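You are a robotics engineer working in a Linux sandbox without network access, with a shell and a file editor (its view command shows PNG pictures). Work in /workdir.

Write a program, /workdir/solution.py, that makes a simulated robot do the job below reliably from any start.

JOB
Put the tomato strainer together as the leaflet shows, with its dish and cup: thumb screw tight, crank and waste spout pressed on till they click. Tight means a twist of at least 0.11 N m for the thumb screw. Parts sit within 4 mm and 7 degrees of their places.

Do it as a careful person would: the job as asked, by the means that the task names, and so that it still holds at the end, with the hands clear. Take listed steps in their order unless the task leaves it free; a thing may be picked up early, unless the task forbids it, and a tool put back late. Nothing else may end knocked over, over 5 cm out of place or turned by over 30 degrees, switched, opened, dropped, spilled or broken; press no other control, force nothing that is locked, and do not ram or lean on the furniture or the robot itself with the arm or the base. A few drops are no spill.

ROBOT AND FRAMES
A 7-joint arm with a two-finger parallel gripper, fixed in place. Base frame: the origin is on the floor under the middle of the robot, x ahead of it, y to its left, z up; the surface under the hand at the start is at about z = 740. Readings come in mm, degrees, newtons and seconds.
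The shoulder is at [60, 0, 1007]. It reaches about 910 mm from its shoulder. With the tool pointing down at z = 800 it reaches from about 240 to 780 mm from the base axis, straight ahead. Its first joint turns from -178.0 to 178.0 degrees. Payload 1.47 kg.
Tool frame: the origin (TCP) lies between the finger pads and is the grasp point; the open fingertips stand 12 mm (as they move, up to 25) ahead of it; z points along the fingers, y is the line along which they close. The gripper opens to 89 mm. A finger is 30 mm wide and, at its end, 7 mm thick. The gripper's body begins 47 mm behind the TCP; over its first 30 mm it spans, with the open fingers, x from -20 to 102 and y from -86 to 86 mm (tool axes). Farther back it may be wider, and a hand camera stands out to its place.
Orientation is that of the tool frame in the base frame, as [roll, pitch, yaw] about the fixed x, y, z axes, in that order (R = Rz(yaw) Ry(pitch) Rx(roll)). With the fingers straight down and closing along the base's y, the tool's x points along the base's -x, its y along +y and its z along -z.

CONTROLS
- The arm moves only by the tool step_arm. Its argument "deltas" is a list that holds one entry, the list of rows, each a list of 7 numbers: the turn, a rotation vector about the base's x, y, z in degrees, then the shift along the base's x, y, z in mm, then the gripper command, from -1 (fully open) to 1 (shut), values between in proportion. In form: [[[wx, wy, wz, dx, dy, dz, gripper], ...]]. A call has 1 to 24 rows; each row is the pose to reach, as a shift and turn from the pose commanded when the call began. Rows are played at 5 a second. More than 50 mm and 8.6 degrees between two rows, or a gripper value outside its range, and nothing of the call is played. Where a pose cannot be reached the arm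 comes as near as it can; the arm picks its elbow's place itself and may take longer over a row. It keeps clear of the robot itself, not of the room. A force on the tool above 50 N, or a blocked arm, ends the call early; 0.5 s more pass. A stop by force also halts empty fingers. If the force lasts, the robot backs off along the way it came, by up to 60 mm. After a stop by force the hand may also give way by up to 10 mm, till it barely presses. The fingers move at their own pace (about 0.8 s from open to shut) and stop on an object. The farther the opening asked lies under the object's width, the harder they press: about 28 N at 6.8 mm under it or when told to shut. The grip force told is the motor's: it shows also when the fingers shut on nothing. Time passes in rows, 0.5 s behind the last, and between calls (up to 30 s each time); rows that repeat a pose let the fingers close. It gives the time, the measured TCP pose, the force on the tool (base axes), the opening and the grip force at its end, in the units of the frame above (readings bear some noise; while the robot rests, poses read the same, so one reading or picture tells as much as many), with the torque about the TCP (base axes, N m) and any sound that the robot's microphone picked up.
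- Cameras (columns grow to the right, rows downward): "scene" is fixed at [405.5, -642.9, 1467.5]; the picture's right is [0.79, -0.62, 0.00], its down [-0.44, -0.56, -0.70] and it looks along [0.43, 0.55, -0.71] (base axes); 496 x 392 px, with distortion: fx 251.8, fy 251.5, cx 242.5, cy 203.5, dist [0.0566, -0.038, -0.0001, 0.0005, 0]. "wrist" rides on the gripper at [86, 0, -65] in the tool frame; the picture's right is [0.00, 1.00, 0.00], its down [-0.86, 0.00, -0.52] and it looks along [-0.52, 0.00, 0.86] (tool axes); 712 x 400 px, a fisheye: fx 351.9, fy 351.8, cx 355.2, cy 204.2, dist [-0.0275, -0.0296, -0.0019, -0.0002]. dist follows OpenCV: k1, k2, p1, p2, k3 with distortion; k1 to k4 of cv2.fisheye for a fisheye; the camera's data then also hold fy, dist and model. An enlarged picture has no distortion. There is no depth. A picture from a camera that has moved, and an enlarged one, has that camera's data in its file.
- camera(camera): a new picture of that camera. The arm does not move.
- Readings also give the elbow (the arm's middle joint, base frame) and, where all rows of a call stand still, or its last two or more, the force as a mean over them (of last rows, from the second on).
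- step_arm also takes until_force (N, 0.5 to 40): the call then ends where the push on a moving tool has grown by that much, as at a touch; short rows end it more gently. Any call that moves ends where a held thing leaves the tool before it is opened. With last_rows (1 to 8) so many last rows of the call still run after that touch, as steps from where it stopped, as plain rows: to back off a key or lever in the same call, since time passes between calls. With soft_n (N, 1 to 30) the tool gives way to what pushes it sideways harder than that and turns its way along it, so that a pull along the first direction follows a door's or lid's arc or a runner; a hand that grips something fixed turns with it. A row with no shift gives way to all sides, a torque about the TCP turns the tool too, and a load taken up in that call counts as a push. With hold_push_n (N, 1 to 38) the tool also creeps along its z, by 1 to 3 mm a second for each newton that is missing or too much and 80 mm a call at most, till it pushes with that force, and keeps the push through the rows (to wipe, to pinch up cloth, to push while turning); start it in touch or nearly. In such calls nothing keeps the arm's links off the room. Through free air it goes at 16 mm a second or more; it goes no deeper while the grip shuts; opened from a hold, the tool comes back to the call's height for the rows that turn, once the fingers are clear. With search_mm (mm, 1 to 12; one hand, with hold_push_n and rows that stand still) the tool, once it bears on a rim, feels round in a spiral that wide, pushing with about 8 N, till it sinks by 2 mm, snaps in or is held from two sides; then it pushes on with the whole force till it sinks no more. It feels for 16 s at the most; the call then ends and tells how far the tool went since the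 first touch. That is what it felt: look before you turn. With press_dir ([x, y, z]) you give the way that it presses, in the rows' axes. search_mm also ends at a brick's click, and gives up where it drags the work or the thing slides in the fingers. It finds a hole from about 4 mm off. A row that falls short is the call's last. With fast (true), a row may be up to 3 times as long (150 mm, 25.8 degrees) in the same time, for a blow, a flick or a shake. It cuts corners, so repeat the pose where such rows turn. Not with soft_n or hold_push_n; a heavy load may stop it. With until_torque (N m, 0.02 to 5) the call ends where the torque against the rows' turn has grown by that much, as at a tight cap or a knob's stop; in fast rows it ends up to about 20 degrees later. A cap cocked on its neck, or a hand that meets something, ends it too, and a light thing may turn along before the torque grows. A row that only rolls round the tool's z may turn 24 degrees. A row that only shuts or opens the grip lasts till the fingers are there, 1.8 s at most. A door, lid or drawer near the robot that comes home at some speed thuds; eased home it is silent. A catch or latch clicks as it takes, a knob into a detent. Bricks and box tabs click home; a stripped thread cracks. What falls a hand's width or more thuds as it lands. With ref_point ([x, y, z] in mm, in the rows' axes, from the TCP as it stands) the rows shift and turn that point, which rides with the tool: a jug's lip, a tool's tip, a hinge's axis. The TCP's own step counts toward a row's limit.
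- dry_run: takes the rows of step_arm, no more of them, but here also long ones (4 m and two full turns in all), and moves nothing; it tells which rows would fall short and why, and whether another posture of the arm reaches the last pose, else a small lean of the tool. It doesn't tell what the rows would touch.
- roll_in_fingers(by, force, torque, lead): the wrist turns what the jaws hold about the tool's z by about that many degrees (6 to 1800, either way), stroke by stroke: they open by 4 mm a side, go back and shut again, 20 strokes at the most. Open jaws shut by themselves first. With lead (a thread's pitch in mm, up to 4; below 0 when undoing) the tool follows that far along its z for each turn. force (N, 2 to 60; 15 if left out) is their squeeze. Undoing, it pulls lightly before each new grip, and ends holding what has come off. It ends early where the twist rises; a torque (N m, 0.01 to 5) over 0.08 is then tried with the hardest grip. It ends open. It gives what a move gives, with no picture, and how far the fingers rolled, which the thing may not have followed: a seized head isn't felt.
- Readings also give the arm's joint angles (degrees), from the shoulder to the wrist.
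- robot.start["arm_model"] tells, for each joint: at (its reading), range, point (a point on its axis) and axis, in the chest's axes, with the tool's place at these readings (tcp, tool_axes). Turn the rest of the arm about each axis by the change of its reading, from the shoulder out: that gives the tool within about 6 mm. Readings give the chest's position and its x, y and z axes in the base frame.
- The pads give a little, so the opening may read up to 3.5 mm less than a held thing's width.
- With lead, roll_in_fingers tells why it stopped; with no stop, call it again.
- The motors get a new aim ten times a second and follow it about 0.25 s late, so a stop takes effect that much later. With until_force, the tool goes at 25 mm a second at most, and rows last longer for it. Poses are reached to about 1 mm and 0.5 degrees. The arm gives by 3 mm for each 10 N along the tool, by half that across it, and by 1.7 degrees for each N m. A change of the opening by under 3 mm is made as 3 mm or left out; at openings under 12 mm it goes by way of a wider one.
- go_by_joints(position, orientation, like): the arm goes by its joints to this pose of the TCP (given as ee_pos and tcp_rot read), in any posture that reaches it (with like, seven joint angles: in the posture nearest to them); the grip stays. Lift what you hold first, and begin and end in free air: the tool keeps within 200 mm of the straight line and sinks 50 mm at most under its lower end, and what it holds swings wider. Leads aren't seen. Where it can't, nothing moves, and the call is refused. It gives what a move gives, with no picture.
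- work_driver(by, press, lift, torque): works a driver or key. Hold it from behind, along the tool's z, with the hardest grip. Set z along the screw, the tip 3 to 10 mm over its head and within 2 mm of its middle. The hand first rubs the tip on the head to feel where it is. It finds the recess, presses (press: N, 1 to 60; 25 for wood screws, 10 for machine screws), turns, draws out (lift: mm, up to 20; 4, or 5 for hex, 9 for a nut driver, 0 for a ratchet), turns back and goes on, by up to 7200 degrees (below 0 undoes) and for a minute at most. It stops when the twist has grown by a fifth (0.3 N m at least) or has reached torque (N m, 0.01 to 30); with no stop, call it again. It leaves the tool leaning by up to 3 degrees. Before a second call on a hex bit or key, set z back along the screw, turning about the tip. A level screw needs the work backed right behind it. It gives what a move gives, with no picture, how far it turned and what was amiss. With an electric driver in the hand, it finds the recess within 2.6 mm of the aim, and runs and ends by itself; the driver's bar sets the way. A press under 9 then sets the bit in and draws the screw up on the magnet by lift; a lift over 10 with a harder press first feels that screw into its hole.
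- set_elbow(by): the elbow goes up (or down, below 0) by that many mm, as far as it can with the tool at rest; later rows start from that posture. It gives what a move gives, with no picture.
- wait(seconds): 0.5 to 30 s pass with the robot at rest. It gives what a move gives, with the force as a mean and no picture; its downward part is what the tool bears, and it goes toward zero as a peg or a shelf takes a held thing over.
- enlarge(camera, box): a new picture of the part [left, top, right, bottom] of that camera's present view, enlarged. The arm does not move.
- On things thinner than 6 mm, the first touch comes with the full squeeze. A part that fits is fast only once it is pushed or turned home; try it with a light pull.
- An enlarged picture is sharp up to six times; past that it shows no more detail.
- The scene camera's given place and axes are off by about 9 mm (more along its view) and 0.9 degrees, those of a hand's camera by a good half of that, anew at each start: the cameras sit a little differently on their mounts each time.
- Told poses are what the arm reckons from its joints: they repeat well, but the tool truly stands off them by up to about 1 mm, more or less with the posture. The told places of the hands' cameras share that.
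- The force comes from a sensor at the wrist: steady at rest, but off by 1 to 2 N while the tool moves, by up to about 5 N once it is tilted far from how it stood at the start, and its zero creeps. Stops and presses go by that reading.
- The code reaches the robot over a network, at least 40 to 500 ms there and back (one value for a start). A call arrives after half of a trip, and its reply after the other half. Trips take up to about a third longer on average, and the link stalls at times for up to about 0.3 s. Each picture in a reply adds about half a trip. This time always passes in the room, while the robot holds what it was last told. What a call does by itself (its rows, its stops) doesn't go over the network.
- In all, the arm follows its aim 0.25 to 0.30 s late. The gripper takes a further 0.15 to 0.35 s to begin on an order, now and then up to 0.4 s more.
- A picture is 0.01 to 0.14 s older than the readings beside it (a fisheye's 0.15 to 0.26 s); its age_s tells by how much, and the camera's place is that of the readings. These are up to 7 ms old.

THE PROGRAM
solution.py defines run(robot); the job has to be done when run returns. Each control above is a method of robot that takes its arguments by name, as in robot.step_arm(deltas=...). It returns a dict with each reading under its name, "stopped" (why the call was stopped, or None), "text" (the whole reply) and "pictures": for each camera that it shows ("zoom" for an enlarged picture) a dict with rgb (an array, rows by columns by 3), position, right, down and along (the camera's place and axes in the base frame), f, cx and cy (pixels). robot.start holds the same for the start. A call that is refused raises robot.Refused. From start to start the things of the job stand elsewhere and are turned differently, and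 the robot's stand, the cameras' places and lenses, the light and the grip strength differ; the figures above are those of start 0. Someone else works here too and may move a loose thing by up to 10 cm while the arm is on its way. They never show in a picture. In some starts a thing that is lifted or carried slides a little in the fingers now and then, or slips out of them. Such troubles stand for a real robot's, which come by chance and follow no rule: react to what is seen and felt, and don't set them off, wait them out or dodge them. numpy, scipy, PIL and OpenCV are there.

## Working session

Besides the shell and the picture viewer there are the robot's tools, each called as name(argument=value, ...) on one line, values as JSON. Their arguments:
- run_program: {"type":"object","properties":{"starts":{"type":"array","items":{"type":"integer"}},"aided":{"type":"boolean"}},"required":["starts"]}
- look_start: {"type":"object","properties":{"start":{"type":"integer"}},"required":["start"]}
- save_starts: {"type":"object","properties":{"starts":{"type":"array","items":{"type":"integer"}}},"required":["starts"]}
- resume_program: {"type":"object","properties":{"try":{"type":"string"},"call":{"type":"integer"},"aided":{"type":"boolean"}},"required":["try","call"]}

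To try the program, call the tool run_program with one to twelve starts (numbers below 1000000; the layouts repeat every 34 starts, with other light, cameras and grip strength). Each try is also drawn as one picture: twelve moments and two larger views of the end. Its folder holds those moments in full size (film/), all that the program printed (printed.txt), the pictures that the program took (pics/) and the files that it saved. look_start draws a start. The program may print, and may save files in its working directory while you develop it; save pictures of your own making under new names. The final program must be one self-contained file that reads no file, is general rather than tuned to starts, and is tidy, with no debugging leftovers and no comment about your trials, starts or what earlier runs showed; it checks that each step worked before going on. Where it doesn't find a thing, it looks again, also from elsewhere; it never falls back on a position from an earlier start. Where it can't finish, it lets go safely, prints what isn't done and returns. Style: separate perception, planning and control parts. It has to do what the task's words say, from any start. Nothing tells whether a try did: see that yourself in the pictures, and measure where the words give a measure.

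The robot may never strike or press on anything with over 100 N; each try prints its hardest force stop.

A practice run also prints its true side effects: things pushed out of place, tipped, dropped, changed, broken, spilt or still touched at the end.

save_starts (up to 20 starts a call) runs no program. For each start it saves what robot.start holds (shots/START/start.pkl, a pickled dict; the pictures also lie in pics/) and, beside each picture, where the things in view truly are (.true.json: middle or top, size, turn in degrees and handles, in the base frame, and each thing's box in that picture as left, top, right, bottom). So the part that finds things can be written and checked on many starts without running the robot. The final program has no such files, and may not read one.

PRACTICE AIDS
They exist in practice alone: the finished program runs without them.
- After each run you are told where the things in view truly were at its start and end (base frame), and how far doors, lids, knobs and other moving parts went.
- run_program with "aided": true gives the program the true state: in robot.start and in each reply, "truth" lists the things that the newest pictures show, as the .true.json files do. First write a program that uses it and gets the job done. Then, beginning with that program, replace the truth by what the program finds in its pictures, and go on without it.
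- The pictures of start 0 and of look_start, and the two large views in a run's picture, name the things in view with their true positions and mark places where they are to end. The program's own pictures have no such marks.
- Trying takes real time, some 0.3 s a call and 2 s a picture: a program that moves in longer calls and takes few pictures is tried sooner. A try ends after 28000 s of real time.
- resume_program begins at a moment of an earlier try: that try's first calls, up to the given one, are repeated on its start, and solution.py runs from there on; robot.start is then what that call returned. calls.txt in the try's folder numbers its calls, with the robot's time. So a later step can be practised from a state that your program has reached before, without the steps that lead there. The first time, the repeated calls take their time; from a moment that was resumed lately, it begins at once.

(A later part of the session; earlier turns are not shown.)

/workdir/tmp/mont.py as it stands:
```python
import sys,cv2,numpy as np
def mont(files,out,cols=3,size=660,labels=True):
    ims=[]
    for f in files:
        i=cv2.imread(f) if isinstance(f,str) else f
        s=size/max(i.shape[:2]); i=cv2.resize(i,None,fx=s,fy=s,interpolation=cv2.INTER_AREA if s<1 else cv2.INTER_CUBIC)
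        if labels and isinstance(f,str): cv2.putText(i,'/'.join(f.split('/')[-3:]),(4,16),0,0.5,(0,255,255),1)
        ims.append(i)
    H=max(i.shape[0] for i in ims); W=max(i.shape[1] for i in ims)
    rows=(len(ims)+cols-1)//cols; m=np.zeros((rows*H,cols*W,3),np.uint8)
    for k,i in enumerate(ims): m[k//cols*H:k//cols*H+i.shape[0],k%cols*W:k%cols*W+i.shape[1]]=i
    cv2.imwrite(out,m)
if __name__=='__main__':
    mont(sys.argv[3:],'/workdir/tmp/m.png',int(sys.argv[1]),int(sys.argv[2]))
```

run_program(starts=[3,5,8,10,11,12], aided=true)

```text
start 3: the program ran to its end; ended at 631 s after 289 calls; force stops 0; side effects: none; picture: runs/025_start3/film.png
truly, at the start (base frame, mm): pulp dish middle [537.0, -316.0, 761.0], turned -171.0 degrees; skins cup middle [656.0, 27.0, 766.0], turned -140.0 degrees; strainer auger middle [362.0, 73.0, 787.0], turned -91.0 degrees; strainer screen middle [359.0, -140.0, 786.0], turned -91.0 degrees; shaft bushing middle [364.0, 231.0, 786.0], turned -91.0 degrees; strainer hopper middle [715.0, 408.0, 784.0], turned -155.0 degrees; strainer plunger middle [574.0, 368.0, 804.0], turned -11.0 degrees; thumb screw middle [534.0, 543.0, 752.0], turned -147.0 degrees; strainer crank middle [478.0, 346.0, 751.0], turned -165.0 degrees; waste spout middle [357.0, -265.0, 786.0], turned -117.0 degrees
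truly, at the end (base frame, mm): pulp dish middle [520.0, 96.0, 775.0], turned 90.0 degrees; skins cup middle [520.0, 8.0, 780.0], turned 137.0 degrees; strainer auger middle [520.0, 178.0, 844.0], turned 0.0 degrees; strainer screen middle [520.0, 114.0, 844.0], turned 127.0 degrees; shaft bushing middle [520.0, 262.0, 844.0], turned 161.0 degrees; strainer hopper middle [715.0, 408.0, 784.0], turned -155.0 degrees; strainer plunger middle [350.0, 377.0, 804.0], turned 33.0 degrees; thumb screw middle [520.0, 157.0, 888.0], turned -58.0 degrees; strainer crank middle [498.0, 501.0, 751.0], turned -150.0 degrees; waste spout middle [357.0, -265.0, 786.0], turned -91.0 degrees; drying rest middle [360.0, -23.0, 763.0], turned -91.0 degrees
Trying again: the screw is not yet where it should be.
Trying again: the arm finds no way.
Trying again: the arm finds no way.
Trying again: the arm finds no way.
Trying again: the arm finds no way.
Trying again: the arm finds no way.
Trying again: the arm finds no way.
Trying again: the arm finds no way.
Not done: crank, spout, hopper, plunger.

start 5: the program ran to its end; ended at 1105 s after 491 calls; force stops 0; side effects: strainer crank on the floor; picture: runs/025_start5/film.png
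truly, at the start (base frame, mm): pulp dish middle [709.0, -252.0, 761.0], turned -30.0 degrees; skins cup middle [624.0, -59.0, 766.0], turned 152.0 degrees; strainer auger middle [477.0, 160.0, 787.0], turned -91.0 degrees; strainer screen middle [473.0, -54.0, 786.0], turned -91.0 degrees; shaft bushing middle [480.0, 318.0, 786.0], turned -91.0 degrees; strainer hopper middle [761.0, 419.0, 784.0], turned 100.0 degrees; strainer plunger middle [516.0, 456.0, 804.0], turned 168.0 degrees; thumb screw middle [628.0, 539.0, 752.0], turned 173.0 degrees; strainer crank middle [424.0, 422.0, 751.0], turned 161.0 degrees; waste spout middle [470.0, -179.0, 786.0], turned -118.0 degrees; drying rest middle [475.0, 64.0, 763.0], turned -91.0 degrees
truly, at the end (base frame, mm): pulp dish middle [621.0, 145.0, 775.0], turned -90.0 degrees; skins cup middle [620.0, 58.0, 780.0], turned 113.0 degrees; strainer auger middle [620.0, 228.0, 844.0], turned -172.0 degrees; strainer screen middle [620.0, 164.0, 844.0], turned 76.0 degrees; shaft bushing middle [620.0, 312.0, 844.0], turned 116.0 degrees; strainer hopper middle [625.0, 524.0, 784.0], turned 103.0 degrees; strainer plunger middle [516.0, 456.0, 804.0], turned 168.0 degrees; thumb screw middle [620.0, 207.0, 888.0], turned -115.0 degrees; strainer crank middle [18.0, 503.0, 11.0], turned -168.0 degrees; waste spout middle [471.0, -179.0, 786.0], turned -49.0 degrees; drying rest middle [476.0, 64.0, 763.0], turned -91.0 degrees
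Trying again: the screw is not yet where it should be.
Trying again: the crank slipped out of the fingers.
Trying again: the crank is not to be seen.
Trying again: the crank is not to be seen.
Trying again: the crank is not to be seen.
Trying again: the crank is not to be seen.
Trying again: the crank is not to be seen.
Trying again: the crank is not to be seen.
Not done: crank, spout, hopper, plunger.

start 8: the program ran to its end; ended at 800 s after 385 calls; force stops 0; side effects: none; picture: runs/025_start8/film.png
truly, at the start (base frame, mm): pulp dish middle [654.0, -94.0, 761.0], turned 39.0 degrees; skins cup middle [727.0, 122.0, 766.0], turned -71.0 degrees; strainer auger middle [484.0, 165.0, 787.0], turned -88.0 degrees; strainer screen middle [491.0, -48.0, 786.0], turned -88.0 degrees; shaft bushing middle [479.0, 323.0, 786.0], turned -88.0 degrees; strainer hopper middle [762.0, 413.0, 784.0], turned 93.0 degrees; strainer plunger middle [642.0, 470.0, 804.0], turned 180.0 degrees; thumb screw middle [562.0, 648.0, 752.0], turned 144.0 degrees; strainer crank middle [466.0, 425.0, 751.0], turned 170.0 degrees; waste spout middle [496.0, -173.0, 786.0], turned -114.0 degrees
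truly, at the end (base frame, mm): pulp dish middle [620.0, 147.0, 775.0], turned -90.0 degrees; skins cup middle [619.0, 57.0, 780.0], turned 21.0 degrees; strainer screen middle [620.0, 164.0, 844.0], turned 87.0 degrees; shaft bushing middle [620.0, 312.0, 844.0], turned 10.0 degrees; strainer hopper middle [620.0, 270.0, 923.0], turned 96.0 degrees; strainer plunger middle [621.0, 270.0, 941.0], turned 176.0 degrees; thumb screw middle [620.0, 207.0, 888.0], turned -163.0 degrees; strainer crank middle [621.0, 359.0, 810.0], turned 178.0 degrees; waste spout middle [621.0, 96.0, 842.0], turned 102.0 degrees; drying rest middle [488.0, 69.0, 763.0], turned -88.0 degrees
Trying again: the screw is not yet where it should be.
The strainer is put together.

start 10: the program ran to its end; ended at 827 s after 413 calls; force stops 0; side effects: none; picture: runs/025_start10/film.png
truly, at the start (base frame, mm): pulp dish middle [485.0, -432.0, 761.0], turned 163.0 degrees; skins cup middle [507.0, -213.0, 766.0], turned 166.0 degrees; strainer auger middle [360.0, 25.0, 787.0], turned -88.0 degrees; strainer screen middle [367.0, -188.0, 786.0], turned -88.0 degrees; shaft bushing middle [354.0, 183.0, 786.0], turned -88.0 degrees; strainer hopper middle [694.0, 387.0, 784.0], turned -4.0 degrees; strainer plunger middle [569.0, 303.0, 804.0], turned 5.0 degrees; thumb screw middle [498.0, 562.0, 752.0], turned 89.0 degrees; strainer crank middle [393.0, 298.0, 751.0], turned -159.0 degrees; waste spout middle [371.0, -313.0, 786.0], turned -115.0 degrees
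truly, at the end (base frame, mm): pulp dish middle [569.0, -5.0, 775.0], turned 90.0 degrees; skins cup middle [570.0, -92.0, 780.0], turned 123.0 degrees; strainer screen middle [570.0, 14.0, 843.0], turned 135.0 degrees; strainer hopper middle [569.0, 120.0, 923.0], turned -100.0 degrees; strainer plunger middle [570.0, 119.0, 941.0], turned 30.0 degrees; thumb screw middle [570.0, 57.0, 888.0], turned -70.0 degrees; strainer crank middle [570.0, 209.0, 810.0], turned 178.0 degrees; waste spout middle [571.0, -54.0, 841.0], turned 164.0 degrees; drying rest middle [363.0, -72.0, 763.0], turned -88.0 degrees
Trying again: the fingers missed the dish.
Trying again: there is no way to grip the screw.
Looking for the screw: no pose of the hand is in reach and c
The strainer is put together.

start 11: the program ran to its end; ended at 443 s after 262 calls; force stops 0; side effects: none; picture: runs/025_start11/film.png
truly, at the start (base frame, mm): pulp dish middle [639.0, -362.0, 761.0], turned 97.0 degrees; skins cup middle [565.0, -114.0, 766.0], turned 10.0 degrees; strainer auger middle [476.0, -25.0, 787.0], turned -93.0 degrees; strainer screen middle [467.0, -239.0, 786.0], turned -93.0 degrees; shaft bushing middle [484.0, 132.0, 786.0], turned -93.0 degrees; strainer hopper middle [805.0, 356.0, 784.0], turned -56.0 degrees; strainer plunger middle [559.0, 488.0, 804.0], turned -126.0 degrees; thumb screw middle [842.0, 141.0, 752.0], turned 80.0 degrees; strainer crank middle [522.0, 237.0, 751.0], turned -174.0 degrees; waste spout middle [461.0, -364.0, 786.0], turned -119.0 degrees; drying rest middle [472.0, -121.0, 763.0], turned -93.0 degrees
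truly, at the end (base frame, mm): pulp dish middle [671.0, -4.0, 775.0], turned 90.0 degrees; skins cup middle [671.0, -92.0, 780.0], turned -31.0 degrees; strainer auger middle [670.0, 79.0, 844.0], turned -176.0 degrees; strainer screen middle [670.0, 14.0, 843.0], turned 67.0 degrees; shaft bushing middle [483.0, 132.0, 786.0], turned -2.0 degrees; strainer hopper middle [805.0, 356.0, 784.0], turned -56.0 degrees; strainer plunger middle [559.0, 488.0, 804.0], turned -126.0 degrees; thumb screw middle [842.0, 141.0, 752.0], turned 80.0 degrees; strainer crank middle [522.0, 237.0, 751.0], turned -174.0 degrees; waste spout middle [461.0, -364.0, 786.0], turned -55.0 degrees; drying rest middle [472.0, -121.0, 763.0], turned -93.0 degrees
Trying again: there is no way to grip the screw.
Trying again: there is no way to grip the screw.
Trying again: there is no way to grip the screw.
Trying again: there is no way to grip the screw.
Trying again: there is no way to grip the screw.
Trying again: there is no way to grip the screw.
Trying again: there is no way to grip the screw.
Not done: screw, bushing, crank, spout, hopper, plunger.

start 12: the program ran to its end; ended at 1048 s after 478 calls; force stops 0; side effects: none; picture: runs/025_start12/film.png
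truly, at the start (base frame, mm): pulp dish middle [631.0, -186.0, 761.0], turned -17.0 degrees; skins cup middle [547.0, -353.0, 766.0], turned -162.0 degrees; strainer auger middle [381.0, 133.0, 787.0], turned -81.0 degrees; strainer screen middle [413.0, -78.0, 786.0], turned -81.0 degrees; shaft bushing middle [357.0, 289.0, 786.0], turned -82.0 degrees; strainer hopper middle [658.0, 208.0, 784.0], turned 99.0 degrees; strainer plunger middle [624.0, 418.0, 804.0], turned -100.0 degrees; thumb screw middle [419.0, 664.0, 752.0], turned -164.0 degrees; strainer crank middle [419.0, 379.0, 751.0], turned 166.0 degrees; waste spout middle [431.0, -202.0, 786.0], turned -108.0 degrees
truly, at the end (base frame, mm): pulp dish middle [570.0, 96.0, 775.0], turned -90.0 degrees; skins cup middle [570.0, 8.0, 780.0], turned -177.0 degrees; strainer screen middle [570.0, 114.0, 843.0], turned 155.0 degrees; shaft bushing middle [570.0, 263.0, 844.0], turned 143.0 degrees; strainer hopper middle [570.0, 221.0, 923.0], turned 108.0 degrees; strainer plunger middle [569.0, 220.0, 941.0], turned -165.0 degrees; thumb screw middle [570.0, 157.0, 888.0], turned -72.0 degrees; strainer crank middle [571.0, 310.0, 810.0], turned 178.0 degrees; waste spout middle [571.0, 46.0, 841.0], turned 104.0 degrees; drying rest middle [395.0, 38.0, 763.0], turned -81.0 degrees
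Trying again: the fingers missed the dish.
Trying again: the auger is not yet where it should be.
Trying again: there is no way to grip the screw.
Trying again: there is no way to grip the screw.
Trying again: the screw is not yet where it should be.
The strainer is put together.
```

```bash
cd /workdir && cat tmp/lg.sh; W=230 tmp/lg.sh 025_start3 230 300; echo ------; W=230 tmp/lg.sh 025_start5 270 345
```

```text
#!/bin/bash
# lg.sh run_dir from_call to_call
awk -v a=${2:-0} -v b=${3:-99999} '{c=substr($1,2)+0; if ($1!~/^\[/) c=last; last=c; if (c>=a && c<=b) print}' /workdir/runs/$1/log.txt | sed -E 's/ \(true [^)]*\)//; s/ +/ /g; s/\[ /[/g; s/\.([] ])/\1/g; s/stopped in row/row/' | cut -c1-${W:-150}
[232 551s] held bushing q=0.95 gap 29.7 change [0 0.1 -0.1 0.1 -0 -0 ] err [-0 -1.2 -0.6]
[234 560s] push bushing True short by 0.4 [520 277 867] lean 0>57 face 90 F [1 5.8 -1.9] gap 30.7 j [34 19 -3 110 1 51 -60]
[238 565s] seated bushing q=0.90 offsets [1.3 0.2 4 ] in stand [-32.4 -0.1 105.6] err [0 -0.3 0.5]
[238 565s] PRINT The bushing is in its place.
[238 565s] STEP place crank cpu 32
[238 565s] grasp crank cost 42 #24 [480 332 773] lean 40>15 face 15
[245 576s] lying crank q=0.97 moved [-0.9 -2.3 0 ] 0deg err [0.1 -1.3 0 ]
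[245 576s] grasp crank cost 42 #24 [479 330 773] lean 40>15 face 15
[249 584s] took crank gap 6.9 25.2
[251 586s] held crank q=0.96 gap 6.9 change [0.2 0.5 0.1 0.5 -0.4 0.2] err [1 -1.8 0.2]
[253 588s] REFUSED go_by_joints it found no way there; nothing moved
[253 588s] NO ROUTE ('direct', 'lines') [478 330 886] lean 40>16 face 15 -> [558 321 886] lean 0>-90 face -0 40 31
[254 588s] REFUSED go_by_joints it found no way there; nothing moved
[254 588s] PRINT Trying again: the arm finds no way.
[256 590s] held crank q=0.93 gap 6.9 change [0.2 0.1 0.1 0.1 -0.2 -0.1] err [0.3 -1.8 -0.4]
[257 590s] REFUSED go_by_joints it found no way there; nothing moved
[257 590s] NO ROUTE ('direct', 'lines') [479 330 886] lean 40>16 face 15 -> [555 321 877] lean 15>-178 face -0 40 26
[258 590s] REFUSED go_by_joints it found no way there; nothing moved
[258 590s] PRINT Trying again: the arm finds no way.
[260 593s] held crank q=0.92 gap 6.9 change [-0.1 -0 -0.2 -0.1 0.3 -0.1] err [0.3 -1.9 -0.3]
[261 593s] REFUSED go_by_joints it found no way there; nothing moved
[261 593s] NO ROUTE ('direct', 'lines') [479 330 886] lean 40>16 face 15 -> [555 321 877] lean 15>-179 face -0 40 26
[262 593s] REFUSED go_by_joints it found no way there; nothing moved
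[262 593s] PRINT Trying again: the arm finds no way.
[264 596s] held crank q=0.93 gap 6.9 change [-0 -0.1 -0.1 -0.2 0.2 -0.2] err [0.3 -1.9 -0.3]
[265 596s] REFUSED go_by_joints it found no way there; nothing moved
[265 596s] NO ROUTE ('direct', 'lines') [479 330 886] lean 40>16 face 15 -> [556 321 877] lean 15>-180 face -0 40 26
[266 596s] REFUSED go_by_joints it found no way there; nothing moved
[266 596s] PRINT Trying again: the arm finds no way.
[268 599s] held crank q=0.93 gap 6.9 change [0 0 0.1 0.1 -0.1 0 ] err [0.3 -1.9 -0.3]
[269 599s] REFUSED go_by_joints it found no way there; nothing moved
[269 599s] NO ROUTE ('direct', 'lines') [479 330 886] lean 40>16 face 15 -> [555 321 877] lean 15>-180 face -0 40 26
[270 599s] REFUSED go_by_joints it found no way there; nothing moved
[270 599s] PRINT Trying again: the arm finds no way.
[272 602s] held crank q=0.93 gap 6.9 change [-0 -0 -0.1 -0.1 0.2 -0.1] err [0.3 -1.9 -0.3]
[273 602s] REFUSED go_by_joints it found no way there; nothing moved
[273 602s] NO ROUTE ('direct', 'lines') [479 330 886] lean 40>16 face 15 -> [556 321 877] lean 15>-180 face -0 40 26
[274 602s] REFUSED go_by_joints it found no way there; nothing moved
[274 602s] PRINT Trying again: the arm finds no way.
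[276 605s] held crank q=0.92 gap 6.9 change [0 0 0 0.1 -0.1 0 ] err [0.3 -1.9 -0.3]
[277 605s] REFUSED go_by_joints it found no way there; nothing moved
[277 605s] NO ROUTE ('direct', 'lines') [479 330 886] lean 40>16 face 15 -> [556 321 877] lean 15>-180 face -0 40 26
[278 605s] REFUSED go_by_joints it found no way there; nothing moved
[278 605s] PRINT Trying again: the arm finds no way.
[278 605s] laying crank [504 486 773] lean 40>30 face 30
[281 616s] step_arm row 13: force [] F [0.5 -0.9 2.6] gap 6.9
[289 630s] PRINT Not done: crank, spout, hopper, plunger.
[289 630s] END cpu 42
------
[295 764s] PRINT Trying again: the crank is not to be seen.
[295 764s] search crank [423.3 421.8 933.6]
[335 834s] PRINT Trying again: the crank is not to be seen.
[335 834s] search crank [423.3 421.8 933.6]
```

```bash
cd /workdir && cat src/17_arm.py; cat tmp/sim.py; cat tmp/r1.py
```

```text
# =============================================================================
# Models: the arm and its hand
# =============================================================================

SHOULDER = np.array([60.0, 0.0, 1007.0])
UPPER_ARM = np.array([52.5, 0.0, 293.0])
FOREARM = np.array([-77.5, 0.0, 342.5])
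WRIST_TO_TCP = np.array([-76.0, 0.0, 247.0])
JOINT_RANGE = np.array([[-175, 175], [-116, 118], [-175, 175], [-3, 181], [-175, 175], [-95, 178], [-175, 175]])
FULL_OPENING = 88.8


def about(axis, radians):
    """A stack of rotations about one axis."""
    return Rotation.from_rotvec(np.multiply.outer(np.atleast_1d(radians), axis)).as_matrix()


def elbow_and_wrist(joints):
    q = np.radians(np.atleast_2d(joints)).T
    upper = about(Z, q[0]) @ about(Y, q[1]) @ about(Z, q[2])
    elbow = SHOULDER + upper @ UPPER_ARM
    return elbow, elbow + upper @ about(Y, q[3]) @ FOREARM


def arm_chain(joints):
    """The tool's pose, and each joint's axis with a point on it."""
    T, axes, points = pose(SHOULDER), [], []
    links = (0 * Z, 0 * Z, UPPER_ARM, FOREARM, 0 * Z, WRIST_TO_TCP, 0 * Z)
    for axis, angle, link in zip((Z, Y, Z, Y, Z, Y, Z), joints, links):
        axes.append(T[:3, :3] @ axis)
        points.append(T[:3, 3])
        T = T @ pose(axes=rot(axis * angle)) @ pose(link)
    return T * (-1, -1, 1, 1), np.array(axes), np.array(points)


def tool_pose(joints):
    return arm_chain(joints)[0]


def followed(joints, tool):
    """The joint angles with which the arm goes on from those to a near tool pose; None where it can't."""
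    for _ in range(8):
        T, axes, points = arm_chain(joints)
        if is_near(T, tool, 1, 0.7):
            return joints
        J = np.hstack([np.radians(np.cross(axes, T[:3, 3] - points)), 3 * axes]).T
        error = np.r_[(tool - T)[:3, 3], 3 * rotvec(tool[:3, :3] @ T[:3, :3].T)]
        joints = np.clip(joints + J.T @ np.linalg.solve(J @ J.T + 0.02 * np.eye(6), error), *JOINT_RANGE.T)
    return None


def postures(tool, margin=4.0):
    """All joint angles that reach a tool pose, one for each step of the last joint."""
    q7 = np.radians(np.arange(-172.0, 173.0, 4.0))
    hand = tool[:3, :3] @ about(Z, -q7 - np.pi)
    span = tool[:3, 3] - hand @ WRIST_TO_TCP - SHOULDER
    a, b = norm(UPPER_ARM), norm(FOREARM)
    cosine = ((span ** 2).sum(1) - a * a - b * b) / (2 * a * b)
    q4 = np.arccos(np.clip(cosine, -1, 1)) + np.arctan2(*UPPER_ARM[::2]) - np.arctan2(*FOREARM[::2])
    in_forearm = about(Y, -q4) @ UPPER_ARM + FOREARM
    in_hand = np.einsum('nji,nj->ni', hand, span)
    ratio = in_forearm[:, 2] / np.hypot(in_hand[:, 0], in_hand[:, 2])
    solvable = (np.abs(cosine) < 0.985) & (np.abs(ratio) < 1)
    found = []
    for side in (1, -1):
        q6 = side * np.arccos(np.clip(ratio, -1, 1)) - np.arctan2(in_hand[:, 0], in_hand[:, 2])
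        between = np.einsum('nij,nj->ni', about(Y, q6), in_hand)
        q5 = np.arctan2(in_forearm[:, 1], in_forearm[:, 0]) - np.arctan2(between[:, 1], between[:, 0])
        upper = hand @ about(Y, -q6) @ about(Z, -q5) @ about(Y, -q4)
        for lean in (1, -1):
            q1 = np.arctan2(lean * upper[:, 1, 2], lean * upper[:, 0, 2])
            q2 = lean * np.arccos(np.clip(upper[:, 2, 2], -1, 1))
            q3 = np.arctan2(lean * upper[:, 2, 1], -lean * upper[:, 2, 0])
            found.append(np.column_stack([q1, q2, q3, q4, q5, q6, q7])[solvable])
    q = np.degrees(np.vstack(found))
    q[:, [0, 2, 4]] = wrapped(q[:, [0, 2, 4]])
    q[:, 5] = wrapped(q[:, 5] - 40) + 40
    return q[np.all((q > JOINT_RANGE[:, 0] + margin) & (q < JOINT_RANGE[:, 1] - margin), axis=1)]


def awkwardness(joints):
    """Small for a posture with the elbow up, the wrist bent but not flipped, and the joints away from their ends."""
    joints = np.atleast_2d(joints)
    elbow, wrist = elbow_and_wrist(joints)
    side = unit(np.cross(Z, wrist - SHOULDER))
    up = unit(np.cross(wrist - SHOULDER, side))
    swivel = np.degrees(np.arctan2(((elbow - SHOULDER) * side).sum(1), ((elbow - SHOULDER) * up).sum(1)))
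    room = np.minimum(joints - JOINT_RANGE[:, 0], JOINT_RANGE[:, 1] - joints)
    return (np.abs(swivel) + np.maximum(25 - room, 0).sum(1) + np.maximum(60 - joints[:, 3], 0)
            + 0.3 * np.abs(joints[:, 2]) + 0.15 * np.abs(joints[:, 4]) + 0.5 * np.maximum(25 - np.abs(joints[:, 5]), 0))


def best_posture(tool):
    """The handiest joint angles for a tool pose, or None where it is out of reach."""
    found = postures(tool)
    if len(found) == 0:
        return None
    cost = awkwardness(found)
    return found[cost.argmin()] if cost.min() < 90 else None


def fingertip(opening):
    """How far the fingertips stand ahead of the TCP."""
    return float(np.sqrt(53.0 ** 2 - (opening / 2 - 10.5) ** 2)) - 28.5


def hand_shape(opening):
    tip, gap = fingertip(opening), opening / 2
    solids = [Block('pale', (-27, -54, -80), (27, 54, -47), corner=15)]
    for side in (pose(), pose(axes=rot(Z * 180))):
        solids += [Block('black', (-15.6, gap - 0.2, tip - 41), (15.6, gap + 6.3, tip), side),
                   Block('black', (-8, gap + 6, tip - 41), (8, gap + 13, tip - 9), side),
                   Block('black', (-14, gap, tip - 56), (14, gap + 20, tip - 38), side),
                   Block('black', (-14, gap, tip - 62), (14, gap + 32, tip - 51), side),
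                   Block('black', (-13, gap, tip - 90), (13, 54 + 0.72 * gap, tip - 59), side)]
    return Shape(*solids)


BACK_OF_HAND = Shape(Block('pale', (-38, -54, -165), (38, 54, -80), corner=25),
                     Block('pale', (-58, -15, -125), (-35, 15, -82)),
                     Block('black', (36, -12, -135), (100, 12, -95)),
                     Block('black', (75, -20, -106), (116, 20, -62)),
                     rod('pale', (45, -290), (45, -165))).skin(16)


@lru_cache(None)
def hand_skin(opening):
    hand = hand_shape(opening)
    return np.vstack([hand.points, hand.skin(8), BACK_OF_HAND])


def tool_axes(facing, lean=0.0, towards=None):
    """Fingers down with the camera's side facing that heading, then swung up towards a heading."""
    towards = facing if towards is None else towards
    return rot(bearing(towards - 90) * lean) @ axes_from(-Z, bearing(facing))


# kinematic dry run of the whole job: python3 sim.py mode seeds...   (mode: plain | moved | dropped)
from dev import *
import builtins
MOUNT0=pose((86.3,0,-64.6),axes_from((-.5166,0,.8562),Y))
START=pickle.load(open('/workdir/shots/0/start.pkl','rb'))
def layouts():
    L={}
    for f in sorted(f for f in glob.glob('/workdir/runs/*/d*_survey.pkl') if f[14:17]>='022'):
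        s=int(f.split('_start')[1].split('/')[0])%34; c=f'/workdir/tmp/lay2_{s}.pkl'
        if not os.path.exists(c):
            vs,P,_=pickle.load(open(f,'rb')); st=sorted(glob.glob(os.path.dirname(f)+'/s*_dish.state'))
            if not st: continue
            d=pickle.load(open(st[0],'rb')); pickle.dump((d['places'],d['table']),open(c,'wb'))
        L[s]=pickle.load(open(c,'rb'))
    return L
class FakeRobot:
    start=START
    class Refused(Exception): pass
def desc(T):
    l,f=lean_and_facing(T); return f'{T[:3,3].round()} lean {norm(l):.0f}>{heading(T[:3,2]):.0f} face {f:.0f}'
class SimArm(Arm):
    def __init__(s,robot):
        s.robot=robot; s.opening=FULL_OPENING; s.heard=''; s.q=np.array(START['joint angles'],float); s.T=tool_pose(s.q); s.g=FULL_OPENING; s.width=None; s.notes=[]; s.lines=0
    tool=property(lambda s:s.T); joints=property(lambda s:s.q); gap=property(lambda s:s.g); force=property(lambda s:np.zeros(3))
    is_holding=property(lambda s:s.g>s.opening+1)
    def rest(s,seconds=0): pass
    def follow(s,poses,**o):
        for T in poses:
            q=followed(s.q,T)
            if q is None: s.notes.append('unreachable '+desc(T)); return 'unreachable'
            s.T,s.q=T,q
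        s.g=max(s.opening,s.width or 0)
    def swing(s,T,q): s.T,s.q=T,q
    def roll(s,*a): return 'twist'
import dev; dev.Arm=SimArm
def patch(job,log):
    f,sc,room,arm=job.fitter,job.scout,job.room,job.arm
    sc.inspect=lambda n:None; sc.inspect_load=lambda enough=0:0.9; sc.stand_from_here=lambda near:room.places['stand']
    sc.picture_of=lambda *a:None; sc.eyes.wide=lambda:None; sc.eyes.mount=MOUNT0
    def measure(n,v):
        if n=='crank':
            room.places[n]=f.home(n)@pose(axes=rot(Z*4))
        return True
    f.measure=measure
    seen=f.is_seated
    def is_seated(n):
        for lean in (65,20): measure(n,f.look_at_seat(n,lean))
        return f.is_home(n)
    f.is_seated=is_seated
    def push(n,tool): f.clicked.add(n); return not arm.move(tool)
    f.push_home=push
    g0=f.planner.grasp
    def grasp(n,place,home,near=None,regrip=True):
        r=g0(n,place,home,near,regrip)
        if regrip and r[1]: arm.width=r[1][0].width; job.last=r
        return r
    f.planner.grasp=grasp
    lg=f.let_go
    def let_go():
        n=room.load[0]; lg(); arm.width=None; low=apply(room.places[n],SHAPES[n].points)[:,2].min()
        if low<TABLE: room.places[n]=shifted(room.places[n],Z*(TABLE-low))
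    f.let_go=let_go
    def search(n,near): raise SystemExit(f'LOST {n}')
    sc.search=search
    r0=room.route
    def route(start,j,goal,op,bj):
        t=time.time(); r=r0(start,j,goal,op,bj)
        if r is None:
            log.append(f'NO ROUTE {bj} {desc(start)} -> {desc(goal)} {room.clearance(start,op,j):.0f} {room.clearance(goal,op):.0f} load {room.load and room.load[0]}')
            pickle.dump((room.places,room.load,room.table,start,j,goal,op,bj),open('/workdir/tmp/noroute.pkl','wb'))
        elif len(r)>1: job.stats[(len(r)-2,r[1][1] is not None)]=job.stats.get((len(r)-2,r[1][1] is not None),0)+1
        return r
    room.route=route; job.stats={}
    def survey():
        for spot in sc.SURVEY: sc.overlook(spot)
        stand=room.places['stand']; ahead=heading(stand[:3,1])
        for target,distance,facing,lean in CAL: sc.face(apply(stand,target),distance,ahead+facing,lean)
    sc.survey=survey
CAL=(((-10,0,110),260,90,10),((20,0,120),230,0,0),((90,0,30),400,0,31),((30,0,120),260,0,55),((50,0,110),250,-90,0))
def disturb(room,name,rng,anyhow,far=100):
    T0=room.places.pop(name); c0=apply(T0,SHAPES[name].centre)
    for _ in range(500):
        ways=attitudes(name)[name in CRADLED:]
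        way=ways[rng.integers(len(ways))] if anyhow else ways[0]
        T=turned(way,Z*rng.uniform(0,360),(0,0,0)) if anyhow else T0; c=c0+bearing(rng.uniform(0,360))*rng.uniform(30,far)
        T=shifted(T,(c-apply(T,SHAPES[name].centre))*(1,1,0)); pts=apply(T,part_skin(name))
        if room.gap(pts,('table',))>(1 if anyhow else 10) and min(room.from_table_edge(p) for p in pts[::15])>20: room.places[name]=T; return True
    room.places[name]=T0; return False
def play(L,mode,seed,only=None):

    keys=sorted(L); s=keys[seed%len(keys)]; rng=np.random.default_rng(seed); log=[]
    job=Job(FakeRobot()); room=job.room; room.places={k:v.copy() for k,v in L[s][0].items()}; room.table=L[s][1]; patch(job,log)
    dev.print=lambda m:log.append(m) if 'is in its place' not in m else None
    if mode!='plain':
        p0=job.persist; did=set()
        def persist(action,n):
            if n not in did and action.__name__ in('place','tighten_screw') and (mode=='dropped' or n not in CRADLED) and (only is None or n in only):
                did.add(n); disturb(room,n,rng,mode=='dropped' or n in CRADLED); T=room.places[n]; job.now=f'{n} at {room.centre(n).round()} z {T[:3,2].round(2)}'
                k=len(log)
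                try: ok=p0(action,n)
                except SystemExit as e: log.append(str(e)); ok=False
                if not ok:
                    log[k:]=['FAIL '+job.now+': '+' | '.join(dict.fromkeys(log[k:]))[:330]]
                    room.load=None; job.arm.width=None; room.places[n]=job.fitter.home(n); job.arm.T=pose((450,0,1100),tool_axes(0)); job.arm.q=best_posture(job.arm.T)
                else: log[k:]=[f'({n} x{len(log)-k})'] if len(log)>k else []
                return True
            return p0(action,n)
        job.persist=persist
    t=time.time()
    try: job.work(); job.finish()
    except (Mishap,SystemExit) as e: log.append(f'STOP {e}')
    builtins.print(f'seed {seed} layout {s} done {len(job.done)} {time.time()-t:.0f}s {job.stats}',*[m for m in log if m[0]=='('],flush=True)
    for m in dict.fromkeys(log+job.arm.notes):
        if m[0]!='(': builtins.print('    ',m,flush=True)
if __name__=='__main__':
    L=layouts(); only=os.environ.get('ONLY'); 
    for seed in sys.argv[2:]: play(L,sys.argv[1],int(seed),only and only.split(','))
from sim import *
room=Room(); room.places,room.load,room.table,start,j,goal,op,bj=pickle.load(open(sys.argv[1] if len(sys.argv)>1 else 'noroute.pkl','rb'))
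for n in room.places: print(n,room.centre(n).round(),end='; ')
print()
if room.load: print('load at',apply(start@room.load[1],SHAPES[room.load[0]].centre),apply(goal@room.load[1],SHAPES[room.load[0]].centre))
def each(T):
    P=room.hand_points(T,op); return {n:round(g) for n in room.places if (g:=room.gap(P,['table']+[o for o in room.places if o!=n]))<39}
for E in (start,goal):
    print(desc(E))
    for dz in (0,20,40,60,90,120,160,200,260): T=shifted(E,Z*dz); print('  ',dz,round(max(room.clearance(T,op),-999)),each(T))
```

```bash
cd /workdir && W=200 tmp/lg.sh 025_start5 215 262; head -3 runs/025_start5/calls.txt; awk '$1+0>=246 && $1+0<=258' runs/025_start5/calls.txt | cut -c1-250
```

```text
[216 614s] step_arm row 13: force [] F [0 0 -0.4] gap 6.1
[220 620s] lying hopper q=0.88 moved [-0.1 -1.2 -0.4] 0deg err [0.7 -0.6 0.3]
[220 620s] STEP place bushing cpu 33
[220 620s] grasp bushing cost 32 #0 [482 335 806] lean 0>44 face 89
[226 631s] lying bushing q=0.87 moved [-0.3 -1 0.4] 0deg err [0.3 -1 0.4]
[226 631s] grasp bushing cost 31 #0 [482 334 806] lean 0>-91 face 89
[229 641s] step_arm row 3: the held thing left the tool; the commanded pose is now the measured one [] F [0 -0.4 0.1] gap 29.1
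[230 643s] took bushing gap 29.1 7.1
[232 644s] held bushing q=0.88 gap 29.1 change [-1 0.1 1.5 -0 0.5 0.2] err [0.4 -1.8 -0.2]
[235 650s] stand from here [0.1 -0.3 -0.2]
[238 654s] held bushing q=0.89 gap 29.1 change [0.1 -0 -0 -0 -0 0 ] err [0.8 -1.8 -0.8]
[240 665s] push bushing True short by -0.5 [621 328 866] lean 0>-94 face 90 F [1.7 3.7 -0.4] gap 32.0 j [31 41 -1 75 1 64 -60]
[244 671s] seated bushing q=0.89 offsets [1.1 1.2 3.4] in stand [-32.1 0 104.5] err [0.8 -0.6 -0 ]
[244 671s] PRINT The bushing is in its place.
[244 671s] STEP place crank cpu 36
[244 671s] grasp crank cost 14 #18 [421 408 768] lean 0>71 face -19
[250 683s] lying crank q=0.93 moved [0.1 -0.8 -0.3] 1deg err [0.4 -0.2 -0.2]
[250 683s] grasp crank cost 15 #18 [421 408 768] lean 0>11 face -19
[254 694s] took crank gap 6.7 28.3
[256 695s] held crank q=0.86 gap 6.7 change [-0.1 0.3 0.5 1.1 -0.6 0 ] err [0.7 0.1 -0.6]
[257 699s] step_arm row 5: the held thing left the tool; the commanded pose is now the measured one ['heard: thud'] F [0.5 -0.5 -0.7] gap 0.0
[257 699s] PRINT Trying again: the crank slipped out of the fingers.
[257 699s] search crank [423.3 421.8 933.6]
[258 701s] wait None ['heard: thud'] F [0.7 -0.5 -0.3] gap 0.0
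1 3.5 s go_by_joints
2 5.0 s wait
3 5.5 s camera
246 679.9 s go_by_joints
247 681.6 s step_arm
248 683.2 s wait
249 683.7 s enlarge
250 686.0 s step_arm
251 689.7 s step_arm
252 691.9 s step_arm
253 693.8 s step_arm
254 695.4 s wait
255 695.9 s enlarge
256 698.7 s step_arm
257 701.2 s wait
258 703.9 s step_arm
```

```bash
cd /workdir && W=200 tmp/lg.sh 025_start11 0 100 | grep -v "lying\|held\|seated" | head -40;  W=200 tmp/lg.sh 025_start11 130 175; echo ----; W=200 tmp/lg.sh 025_start12 | grep -B6 -A3 "Trying" | head -100
```

```text
[28 39s] stand [670.3 119.9 740.3 0 -0 -90.1] mount [-3.22, 0.37, 9.46, 0.41, 0.37, -0.25] agree [0.87, 0.84, 0.92, 0.89, 0.95]
[28 39s] table [410 -630.8] [1124.4 734.9]
[28 39s] spotted leaflet:? rest:18 block:2 hopper:1 dish:1 cup:2 auger:1 screen:1 plunger:1 spout:2 crank:1 bushing:2 screw:2
[28 39s] STEP place dish cpu 11
[28 39s] grasp dish cost 11 #0 [588 -369 782] lean 0>0 face -82
[33 51s] grasp dish cost 26 #0 [631 -394 782] lean 0>64 face -84
[36 54s] grasp dish cost 17 #0 [632 -394 782] lean 1>94 face -84
[40 62s] took dish gap 2.8 25.9
[47 69s] stand from here [0.1 0 -0.1]
[51 76s] push dish True short by -0.9 [618 -4 797] lean 1>-93 face -90 F [0.2 -0.3 2.9] gap 2.8 j [-3 29 3 107 -3 44 91]
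[55 80s] PRINT The dish is in its place.
[55 80s] STEP place cup cpu 13
[55 80s] grasp cup cost 6 #0 [566 -113 791] lean 0>0 face -21
[61 89s] grasp cup cost 8 #1 [565 -113 791] lean 0>63 face -20
[65 97s] took cup gap 54.7 27.1
[71 103s] stand from here [-0 0 -0.1]
[75 110s] step_arm row 21: force [] F [0.1 -0.2 0.5] gap 54.7
[75 110s] push cup True short by 0.0 [670 -92 805] lean 0>-12 face -60 F [0.1 -0.2 0.5] gap 54.7 j [-10 39 1 90 -0 51 52]
[79 115s] PRINT The cup is in its place.
[79 115s] STEP place auger cpu 15
[79 115s] grasp auger cost 28 #0 [474 -82 798] lean 0>-138 face -93
[85 123s] grasp auger cost 28 #0 [474 -82 799] lean 0>87 face -93
[89 131s] took auger gap 30.4 28.1
[95 137s] stand from here [0 0 -0]
[131 201s] seated screen q=0.74 offsets [1.1 0.1 2.3] in stand [51.1 -0.2 105.3] err [0.5 -0.2 0.5]
[131 201s] PRINT The screen is in its place.
[131 201s] STEP g screw cpu 19
[131 201s] grasp screw cost inf
[131 201s] PRINT Trying again: there is no way to grip the screw.
[131 201s] search screw [843 142.1 752.2]
[150 230s] lying screw q=0.80 moved [-0.3 -1 0.3] 1deg err [-0.2 0.4 0.5]
[150 230s] lying screw q=0.79 moved [-0.9 0.5 0.3] 3deg err [-0.1 0.4 0.5]
[150 230s] lying screw q=0.23 moved [-0.1 -0.5 0.6] 0deg err [-2 -11.3 7.6]
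[150 230s] lying screw q=0.35 moved [0.3 -0.1 0.3] 1deg err [0.9 -1.7 -2.2]
[150 230s] lying screw q=0.76 moved [-0.1 -0.1 -0.3] 1deg err [-0.2 0.1 0.4]
[150 230s] lying screw q=0.76 moved [-0.9 0.3 0.2] 3deg err [-0.2 0.1 0.2]
[150 230s] anyhow screw q=0.80 z [-0.16, -0.99, 0.0] err [-0.2 0.4 0.4]
[150 230s] confirm screw [845.2 161.1 752.2] True
[150 230s] grasp screw cost inf
[150 230s] PRINT Trying again: there is no way to grip the screw.
[150 230s] search screw [841.8 141.4 752.4]
[167 259s] lying screw q=0.06 moved [3.1 -0.6 -0 ] 1deg err [65.3 -241.1 -2.5]
[167 259s] lying screw q=0.08 moved [0.2 -0 -0.1] 0deg err [61.4 -219.4 -4.2]
[167 259s] anyhow screw q=0.15 z [-0.32, -0.95, -0.05] err [61.5 -225.8 -6.5]
[167 259s] confirm screw [914.5 -85.2 742.2] False
----
[28 45s] table [313 -534.8] [1013.9 831.6]
[28 45s] spotted leaflet:? rest:19 block:1 hopper:1 dish:1 cup:1 auger:2 screen:1 plunger:1 spout:1 crank:1 bushing:6 screw:801
[28 45s] STEP place dish cpu 13
[28 45s] grasp dish cost 7 #1 [646 -136 782] lean 0>0 face -17
[33 60s] lying dish q=0.95 moved [1 -0.1 -0.4] 1deg err [0.5 -0.4 -0.4]
[33 60s] grasp dish cost 8 #1 [647 -137 782] lean 1>145 face -17
[38 71s] PRINT Trying again: the fingers missed the dish.
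[38 71s] search dish [631.5 -186.4 760.6]
[53 95s] lying dish q=0.64 moved [-0.4 -0.8 -0.7] 1deg err [-0.2 0.1 -0.7]
[53 95s] lying dish q=0.64 moved [-0.2 0.3 -0.7] 1deg err [-0.2 0.1 -0.7]
--
[113 202s] held auger q=0.66 gap 30.4 change [-0.5 0.4 -0 1.7 -0.2 -0 ] err [0.4 0.2 -0.5]
[117 208s] stand from here [-0 -0 0]
[120 211s] held auger q=0.47 gap 30.1 change [-2.9 -0 0.5 -0.1 10.1 0.1] err [0.2 -1.1 -5.6]
[123 215s] held auger q=0.45 gap 30.1 change [-0.5 0.1 0.2 0.4 -0 -0.1] err [0.2 -0.1 -6.1]
[124 217s] laying auger [600 -410 771] lean 10>90 face -90
[128 229s] step_arm row 15: force [] F [-0.1 0.1 0.5] gap 30.1
[130 232s] PRINT Trying again: the auger is not yet where it should be.
[130 232s] grasp auger cost 15 #0 [600 -407 767] lean 0>-90 face -90
[134 238s] lying auger q=0.07 moved [0.2 -0.1 0.2] 60deg err [-16.3 -1.3 -4.4]
[134 238s] lying auger q=0.57 moved [-0.7 -2.6 1.8] 63deg err [0.1 0.5 -3.5]
--
[207 390s] push screen True short by -0.3 [570 108 859] lean 0>90 face -90 F [-1 -9.1 -0.5] gap 38.1 j [3 17 10 114 -4 49 105]
[209 394s] SHORT [570 108 919] lean 0>-0 face -90 got [569 115 920] lean 0>-0 face -90 [3 12 10 110 -3 58 105] clock: 394.5 ee_pos: [569.4, 114.8, 919.8] tcp_rot: [-179.7, 0.0, -90.1] ft_force: [0.0, 
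[211 396s] seated screen q=0.76 offsets [0.6 0.5 2.1] in stand [50.6 0.1 104.8] err [-0.5 0.3 0 ]
[211 396s] PRINT The screen is in its place.
[211 396s] STEP g screw cpu 36
[211 396s] grasp screw cost inf
[211 396s] PRINT Trying again: there is no way to grip the screw.
[211 396s] search screw [867.9 0.7 752.2]
[231 428s] lying screw q=0.13 moved [-1.3 1 0 ] 1deg err [230 -491.4 0.2]
[231 428s] lying screw q=0.92 moved [-5.3 -5.8 -0 ] 12deg err [202.2 -470 0.2]
--
[231 428s] lying screw q=0.90 moved [-2.1 -1.9 -0 ] 4deg err [203.8 -469.7 -2.5]
[231 428s] lying screw q=0.05 moved [-1.4 1.7 -0 ] 16deg err [229 -472.1 -1.4]
[231 428s] lying screw q=0.00 moved [0 0 0] 0deg err [206 -467.7 3.5]
[231 428s] anyhow screw q=0.92 z [0.95, -0.32, 0.0] err [202.2 -470 0.2]
[231 428s] confirm screw [649.4 152.6 752.2] True
[231 428s] grasp screw cost inf
[231 428s] PRINT Trying again: there is no way to grip the screw.
[231 428s] search screw [621.2 194 752.2]
[250 462s] lying screw q=0.78 moved [-1.2 -1.2 0.2] 3deg err [0.5 -0.3 0.3]
[250 462s] lying screw q=0.78 moved [-0 -0 0.2] 1deg err [0.5 -0.4 0.4]
--
[256 478s] grasp screw cost 167 #12 [420 660 766] lean 15>105 face 106
[260 489s] took screw gap 38.1 27.6
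[262 490s] held screw q=0.88 gap 38.1 change [-1.3 -0.1 0.8 -1.5 3 -1.2] err [0.5 -0.5 -1.3]
[262 490s] laying screw [526 476 768] lean 2>120 face 29
[265 500s] step_arm row 13: force [] F [-0.3 -0.3 0.5] gap 38.1
[267 504s] tighten False
[267 504s] PRINT Trying again: the screw is not yet where it should be.
[267 504s] grasp screw cost 41 #5 [532 465 769] lean 15>120 face 120
[273 514s] lying screw q=0.72 moved [0.4 1.4 0.5] 1deg err [-0.3 0.7 0 ]
[273 514s] grasp screw cost 41 #5 [532 466 770] lean 15>119 face 119
```

```bash
cd /workdir && W=200 tmp/lg.sh 025_start12 28 62; W=200 tmp/lg.sh 025_start10 28 60;  ls runs/025_start12 | grep -i "screw\|survey"; python3 tmp/mont.py 3 520 runs/025_start12/o0231_any0_screw.jpg runs/025_start12/o0231_any1_screw.jpg runs/025_start12/o0231_any2_screw.jpg runs/025_start12/o0028_survey1.jpg runs/025_start12/o0028_survey2.jpg runs/025_start12/o0028_survey3.jpg
```

```text
[28 45s] stand [569.9 219.8 740 -0.1 0 -90 ] mount [-1.59, 1.56, -5.83, -0.42, 0.31, -0.25] agree [0.85, 0.87, 0.91, 0.85, 0.9]
[28 45s] table [313 -534.8] [1013.9 831.6]
[28 45s] spotted leaflet:? rest:19 block:1 hopper:1 dish:1 cup:1 auger:2 screen:1 plunger:1 spout:1 crank:1 bushing:6 screw:801
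[28 45s] STEP place dish cpu 13
[28 45s] grasp dish cost 7 #1 [646 -136 782] lean 0>0 face -17
[33 60s] lying dish q=0.95 moved [1 -0.1 -0.4] 1deg err [0.5 -0.4 -0.4]
[33 60s] grasp dish cost 8 #1 [647 -137 782] lean 1>145 face -17
[38 71s] PRINT Trying again: the fingers missed the dish.
[38 71s] search dish [631.5 -186.4 760.6]
[53 95s] lying dish q=0.64 moved [-0.4 -0.8 -0.7] 1deg err [-0.2 0.1 -0.7]
[53 95s] lying dish q=0.64 moved [-0.2 0.3 -0.7] 1deg err [-0.2 0.1 -0.7]
[53 95s] lying dish q=0.57 moved [1.8 0.6 -0.3] 1deg err [-2 -0.9 -0.3]
[53 95s] lying dish q=0.63 moved [-0.4 0.2 0.6] 1deg err [-0.1 0.1 -0.7]
[53 95s] lying dish q=0.64 moved [-0.2 0.7 0.8] 1deg err [0 0 -0.5]
[53 95s] anyhow dish q=0.72 z [0.0, 0.02, 1.0] err [-0.1 0.6 -0.8]
[53 95s] confirm dish [555.3 -178 740 ] True
[53 95s] grasp dish cost 9 #1 [571 -128 780] lean 1>-105 face -18
[59 112s] lying dish q=0.93 moved [0.3 -0.2 -0.3] 1deg err [0.4 0.2 -1.1]
[59 112s] grasp dish cost 8 #1 [571 -129 780] lean 1>-152 face -18
[29 40s] stand [570 119.4 740.1 -0 -0 -90 ] mount [-4.4, -1.72, -4.61, -0.2, -0.18, -0.04] agree [0.87, 0.88, 0.92, 0.86, 0.95]
[29 40s] table [312.3 -630.8] [1036.7 734.4]
[29 40s] spotted leaflet:? rest:18 block:0 hopper:1 dish:1 cup:1 auger:2 screen:2 plunger:1 spout:1 crank:1 bushing:0 screw:826
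[29 40s] STEP place dish cpu 12
[29 40s] grasp dish cost 10 #1 [502 -383 782] lean 0>0 face -18
[34 54s] lying dish q=0.79 moved [0.4 0.7 -0.3] 1deg err [1.1 0.4 -0.3]
[34 54s] grasp dish cost 11 #1 [502 -382 782] lean 1>151 face -17
[36 58s] step_arm row 6: force n [] F [-0.4 0 0.7] gap 23.9
[38 60s] PRINT Trying again: the fingers missed the dish.
[38 60s] search dish [486.1 -431.6 760.7]
[53 81s] lying dish q=0.73 moved [0 -0.3 -0.6] 0deg err [-0.1 -0 -0.6]
[53 81s] lying dish q=0.73 moved [0.3 0.2 -0.6] 0deg err [-0.1 -0 -0.6]
[53 81s] lying dish q=0.52 moved [1.5 -1.1 -0 ] 0deg err [-1.7 0.5 -0 ]
[53 81s] lying dish q=0.73 moved [0 -0.3 0.6] 0deg err [-0.1 -0 -0.7]
[53 81s] lying dish q=0.73 moved [0.2 0.2 0.6] 0deg err [-0.1 -0 -0.7]
[53 81s] anyhow dish q=0.73 z [-0.0, -0.0, 1.0] err [-0.1 -0 -0.7]
[53 81s] confirm dish [468.9 -383.7 740 ] True
[53 81s] grasp dish cost 11 #1 [484 -334 781] lean 0>69 face -17
[58 94s] lying dish q=0.82 moved [0.6 0.2 0.3] 1deg err [0.8 0.1 -0.4]
[58 94s] grasp dish cost 11 #1 [485 -334 782] lean 1>141 face -17
d0028_survey.pkl
d0231_any_screw.pkl
d0231_lying_screw.pkl
d0250_any_screw.pkl
d0250_lying_screw.pkl
d0256_lying_screw.pkl
d0262_held_screw.pkl
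d0273_lying_screw.pkl
d0279_held_screw.pkl
d0288_held_screw.pkl
d0294_seated_screw.pkl
d0316_seated_screw.pkl
o0028_survey0.jpg
o0028_survey1.jpg
o0028_survey2.jpg
o0028_survey3.jpg
o0231_any0_screw.jpg
o0231_any1_screw.jpg
o0231_any2_screw.jpg
o0231_lying_screw.jpg
o0250_any0_screw.jpg
o0250_any1_screw.jpg
o0250_any2_screw.jpg
o0250_lying_screw.jpg
o0256_lying_screw.jpg
o0262_held_screw.jpg
o0273_lying_screw.jpg
o0279_held_screw.jpg
o0288_held_screw.jpg
o0294_seated_screw.jpg
o0316_seated_screw.jpg
s0211_screw.state
```

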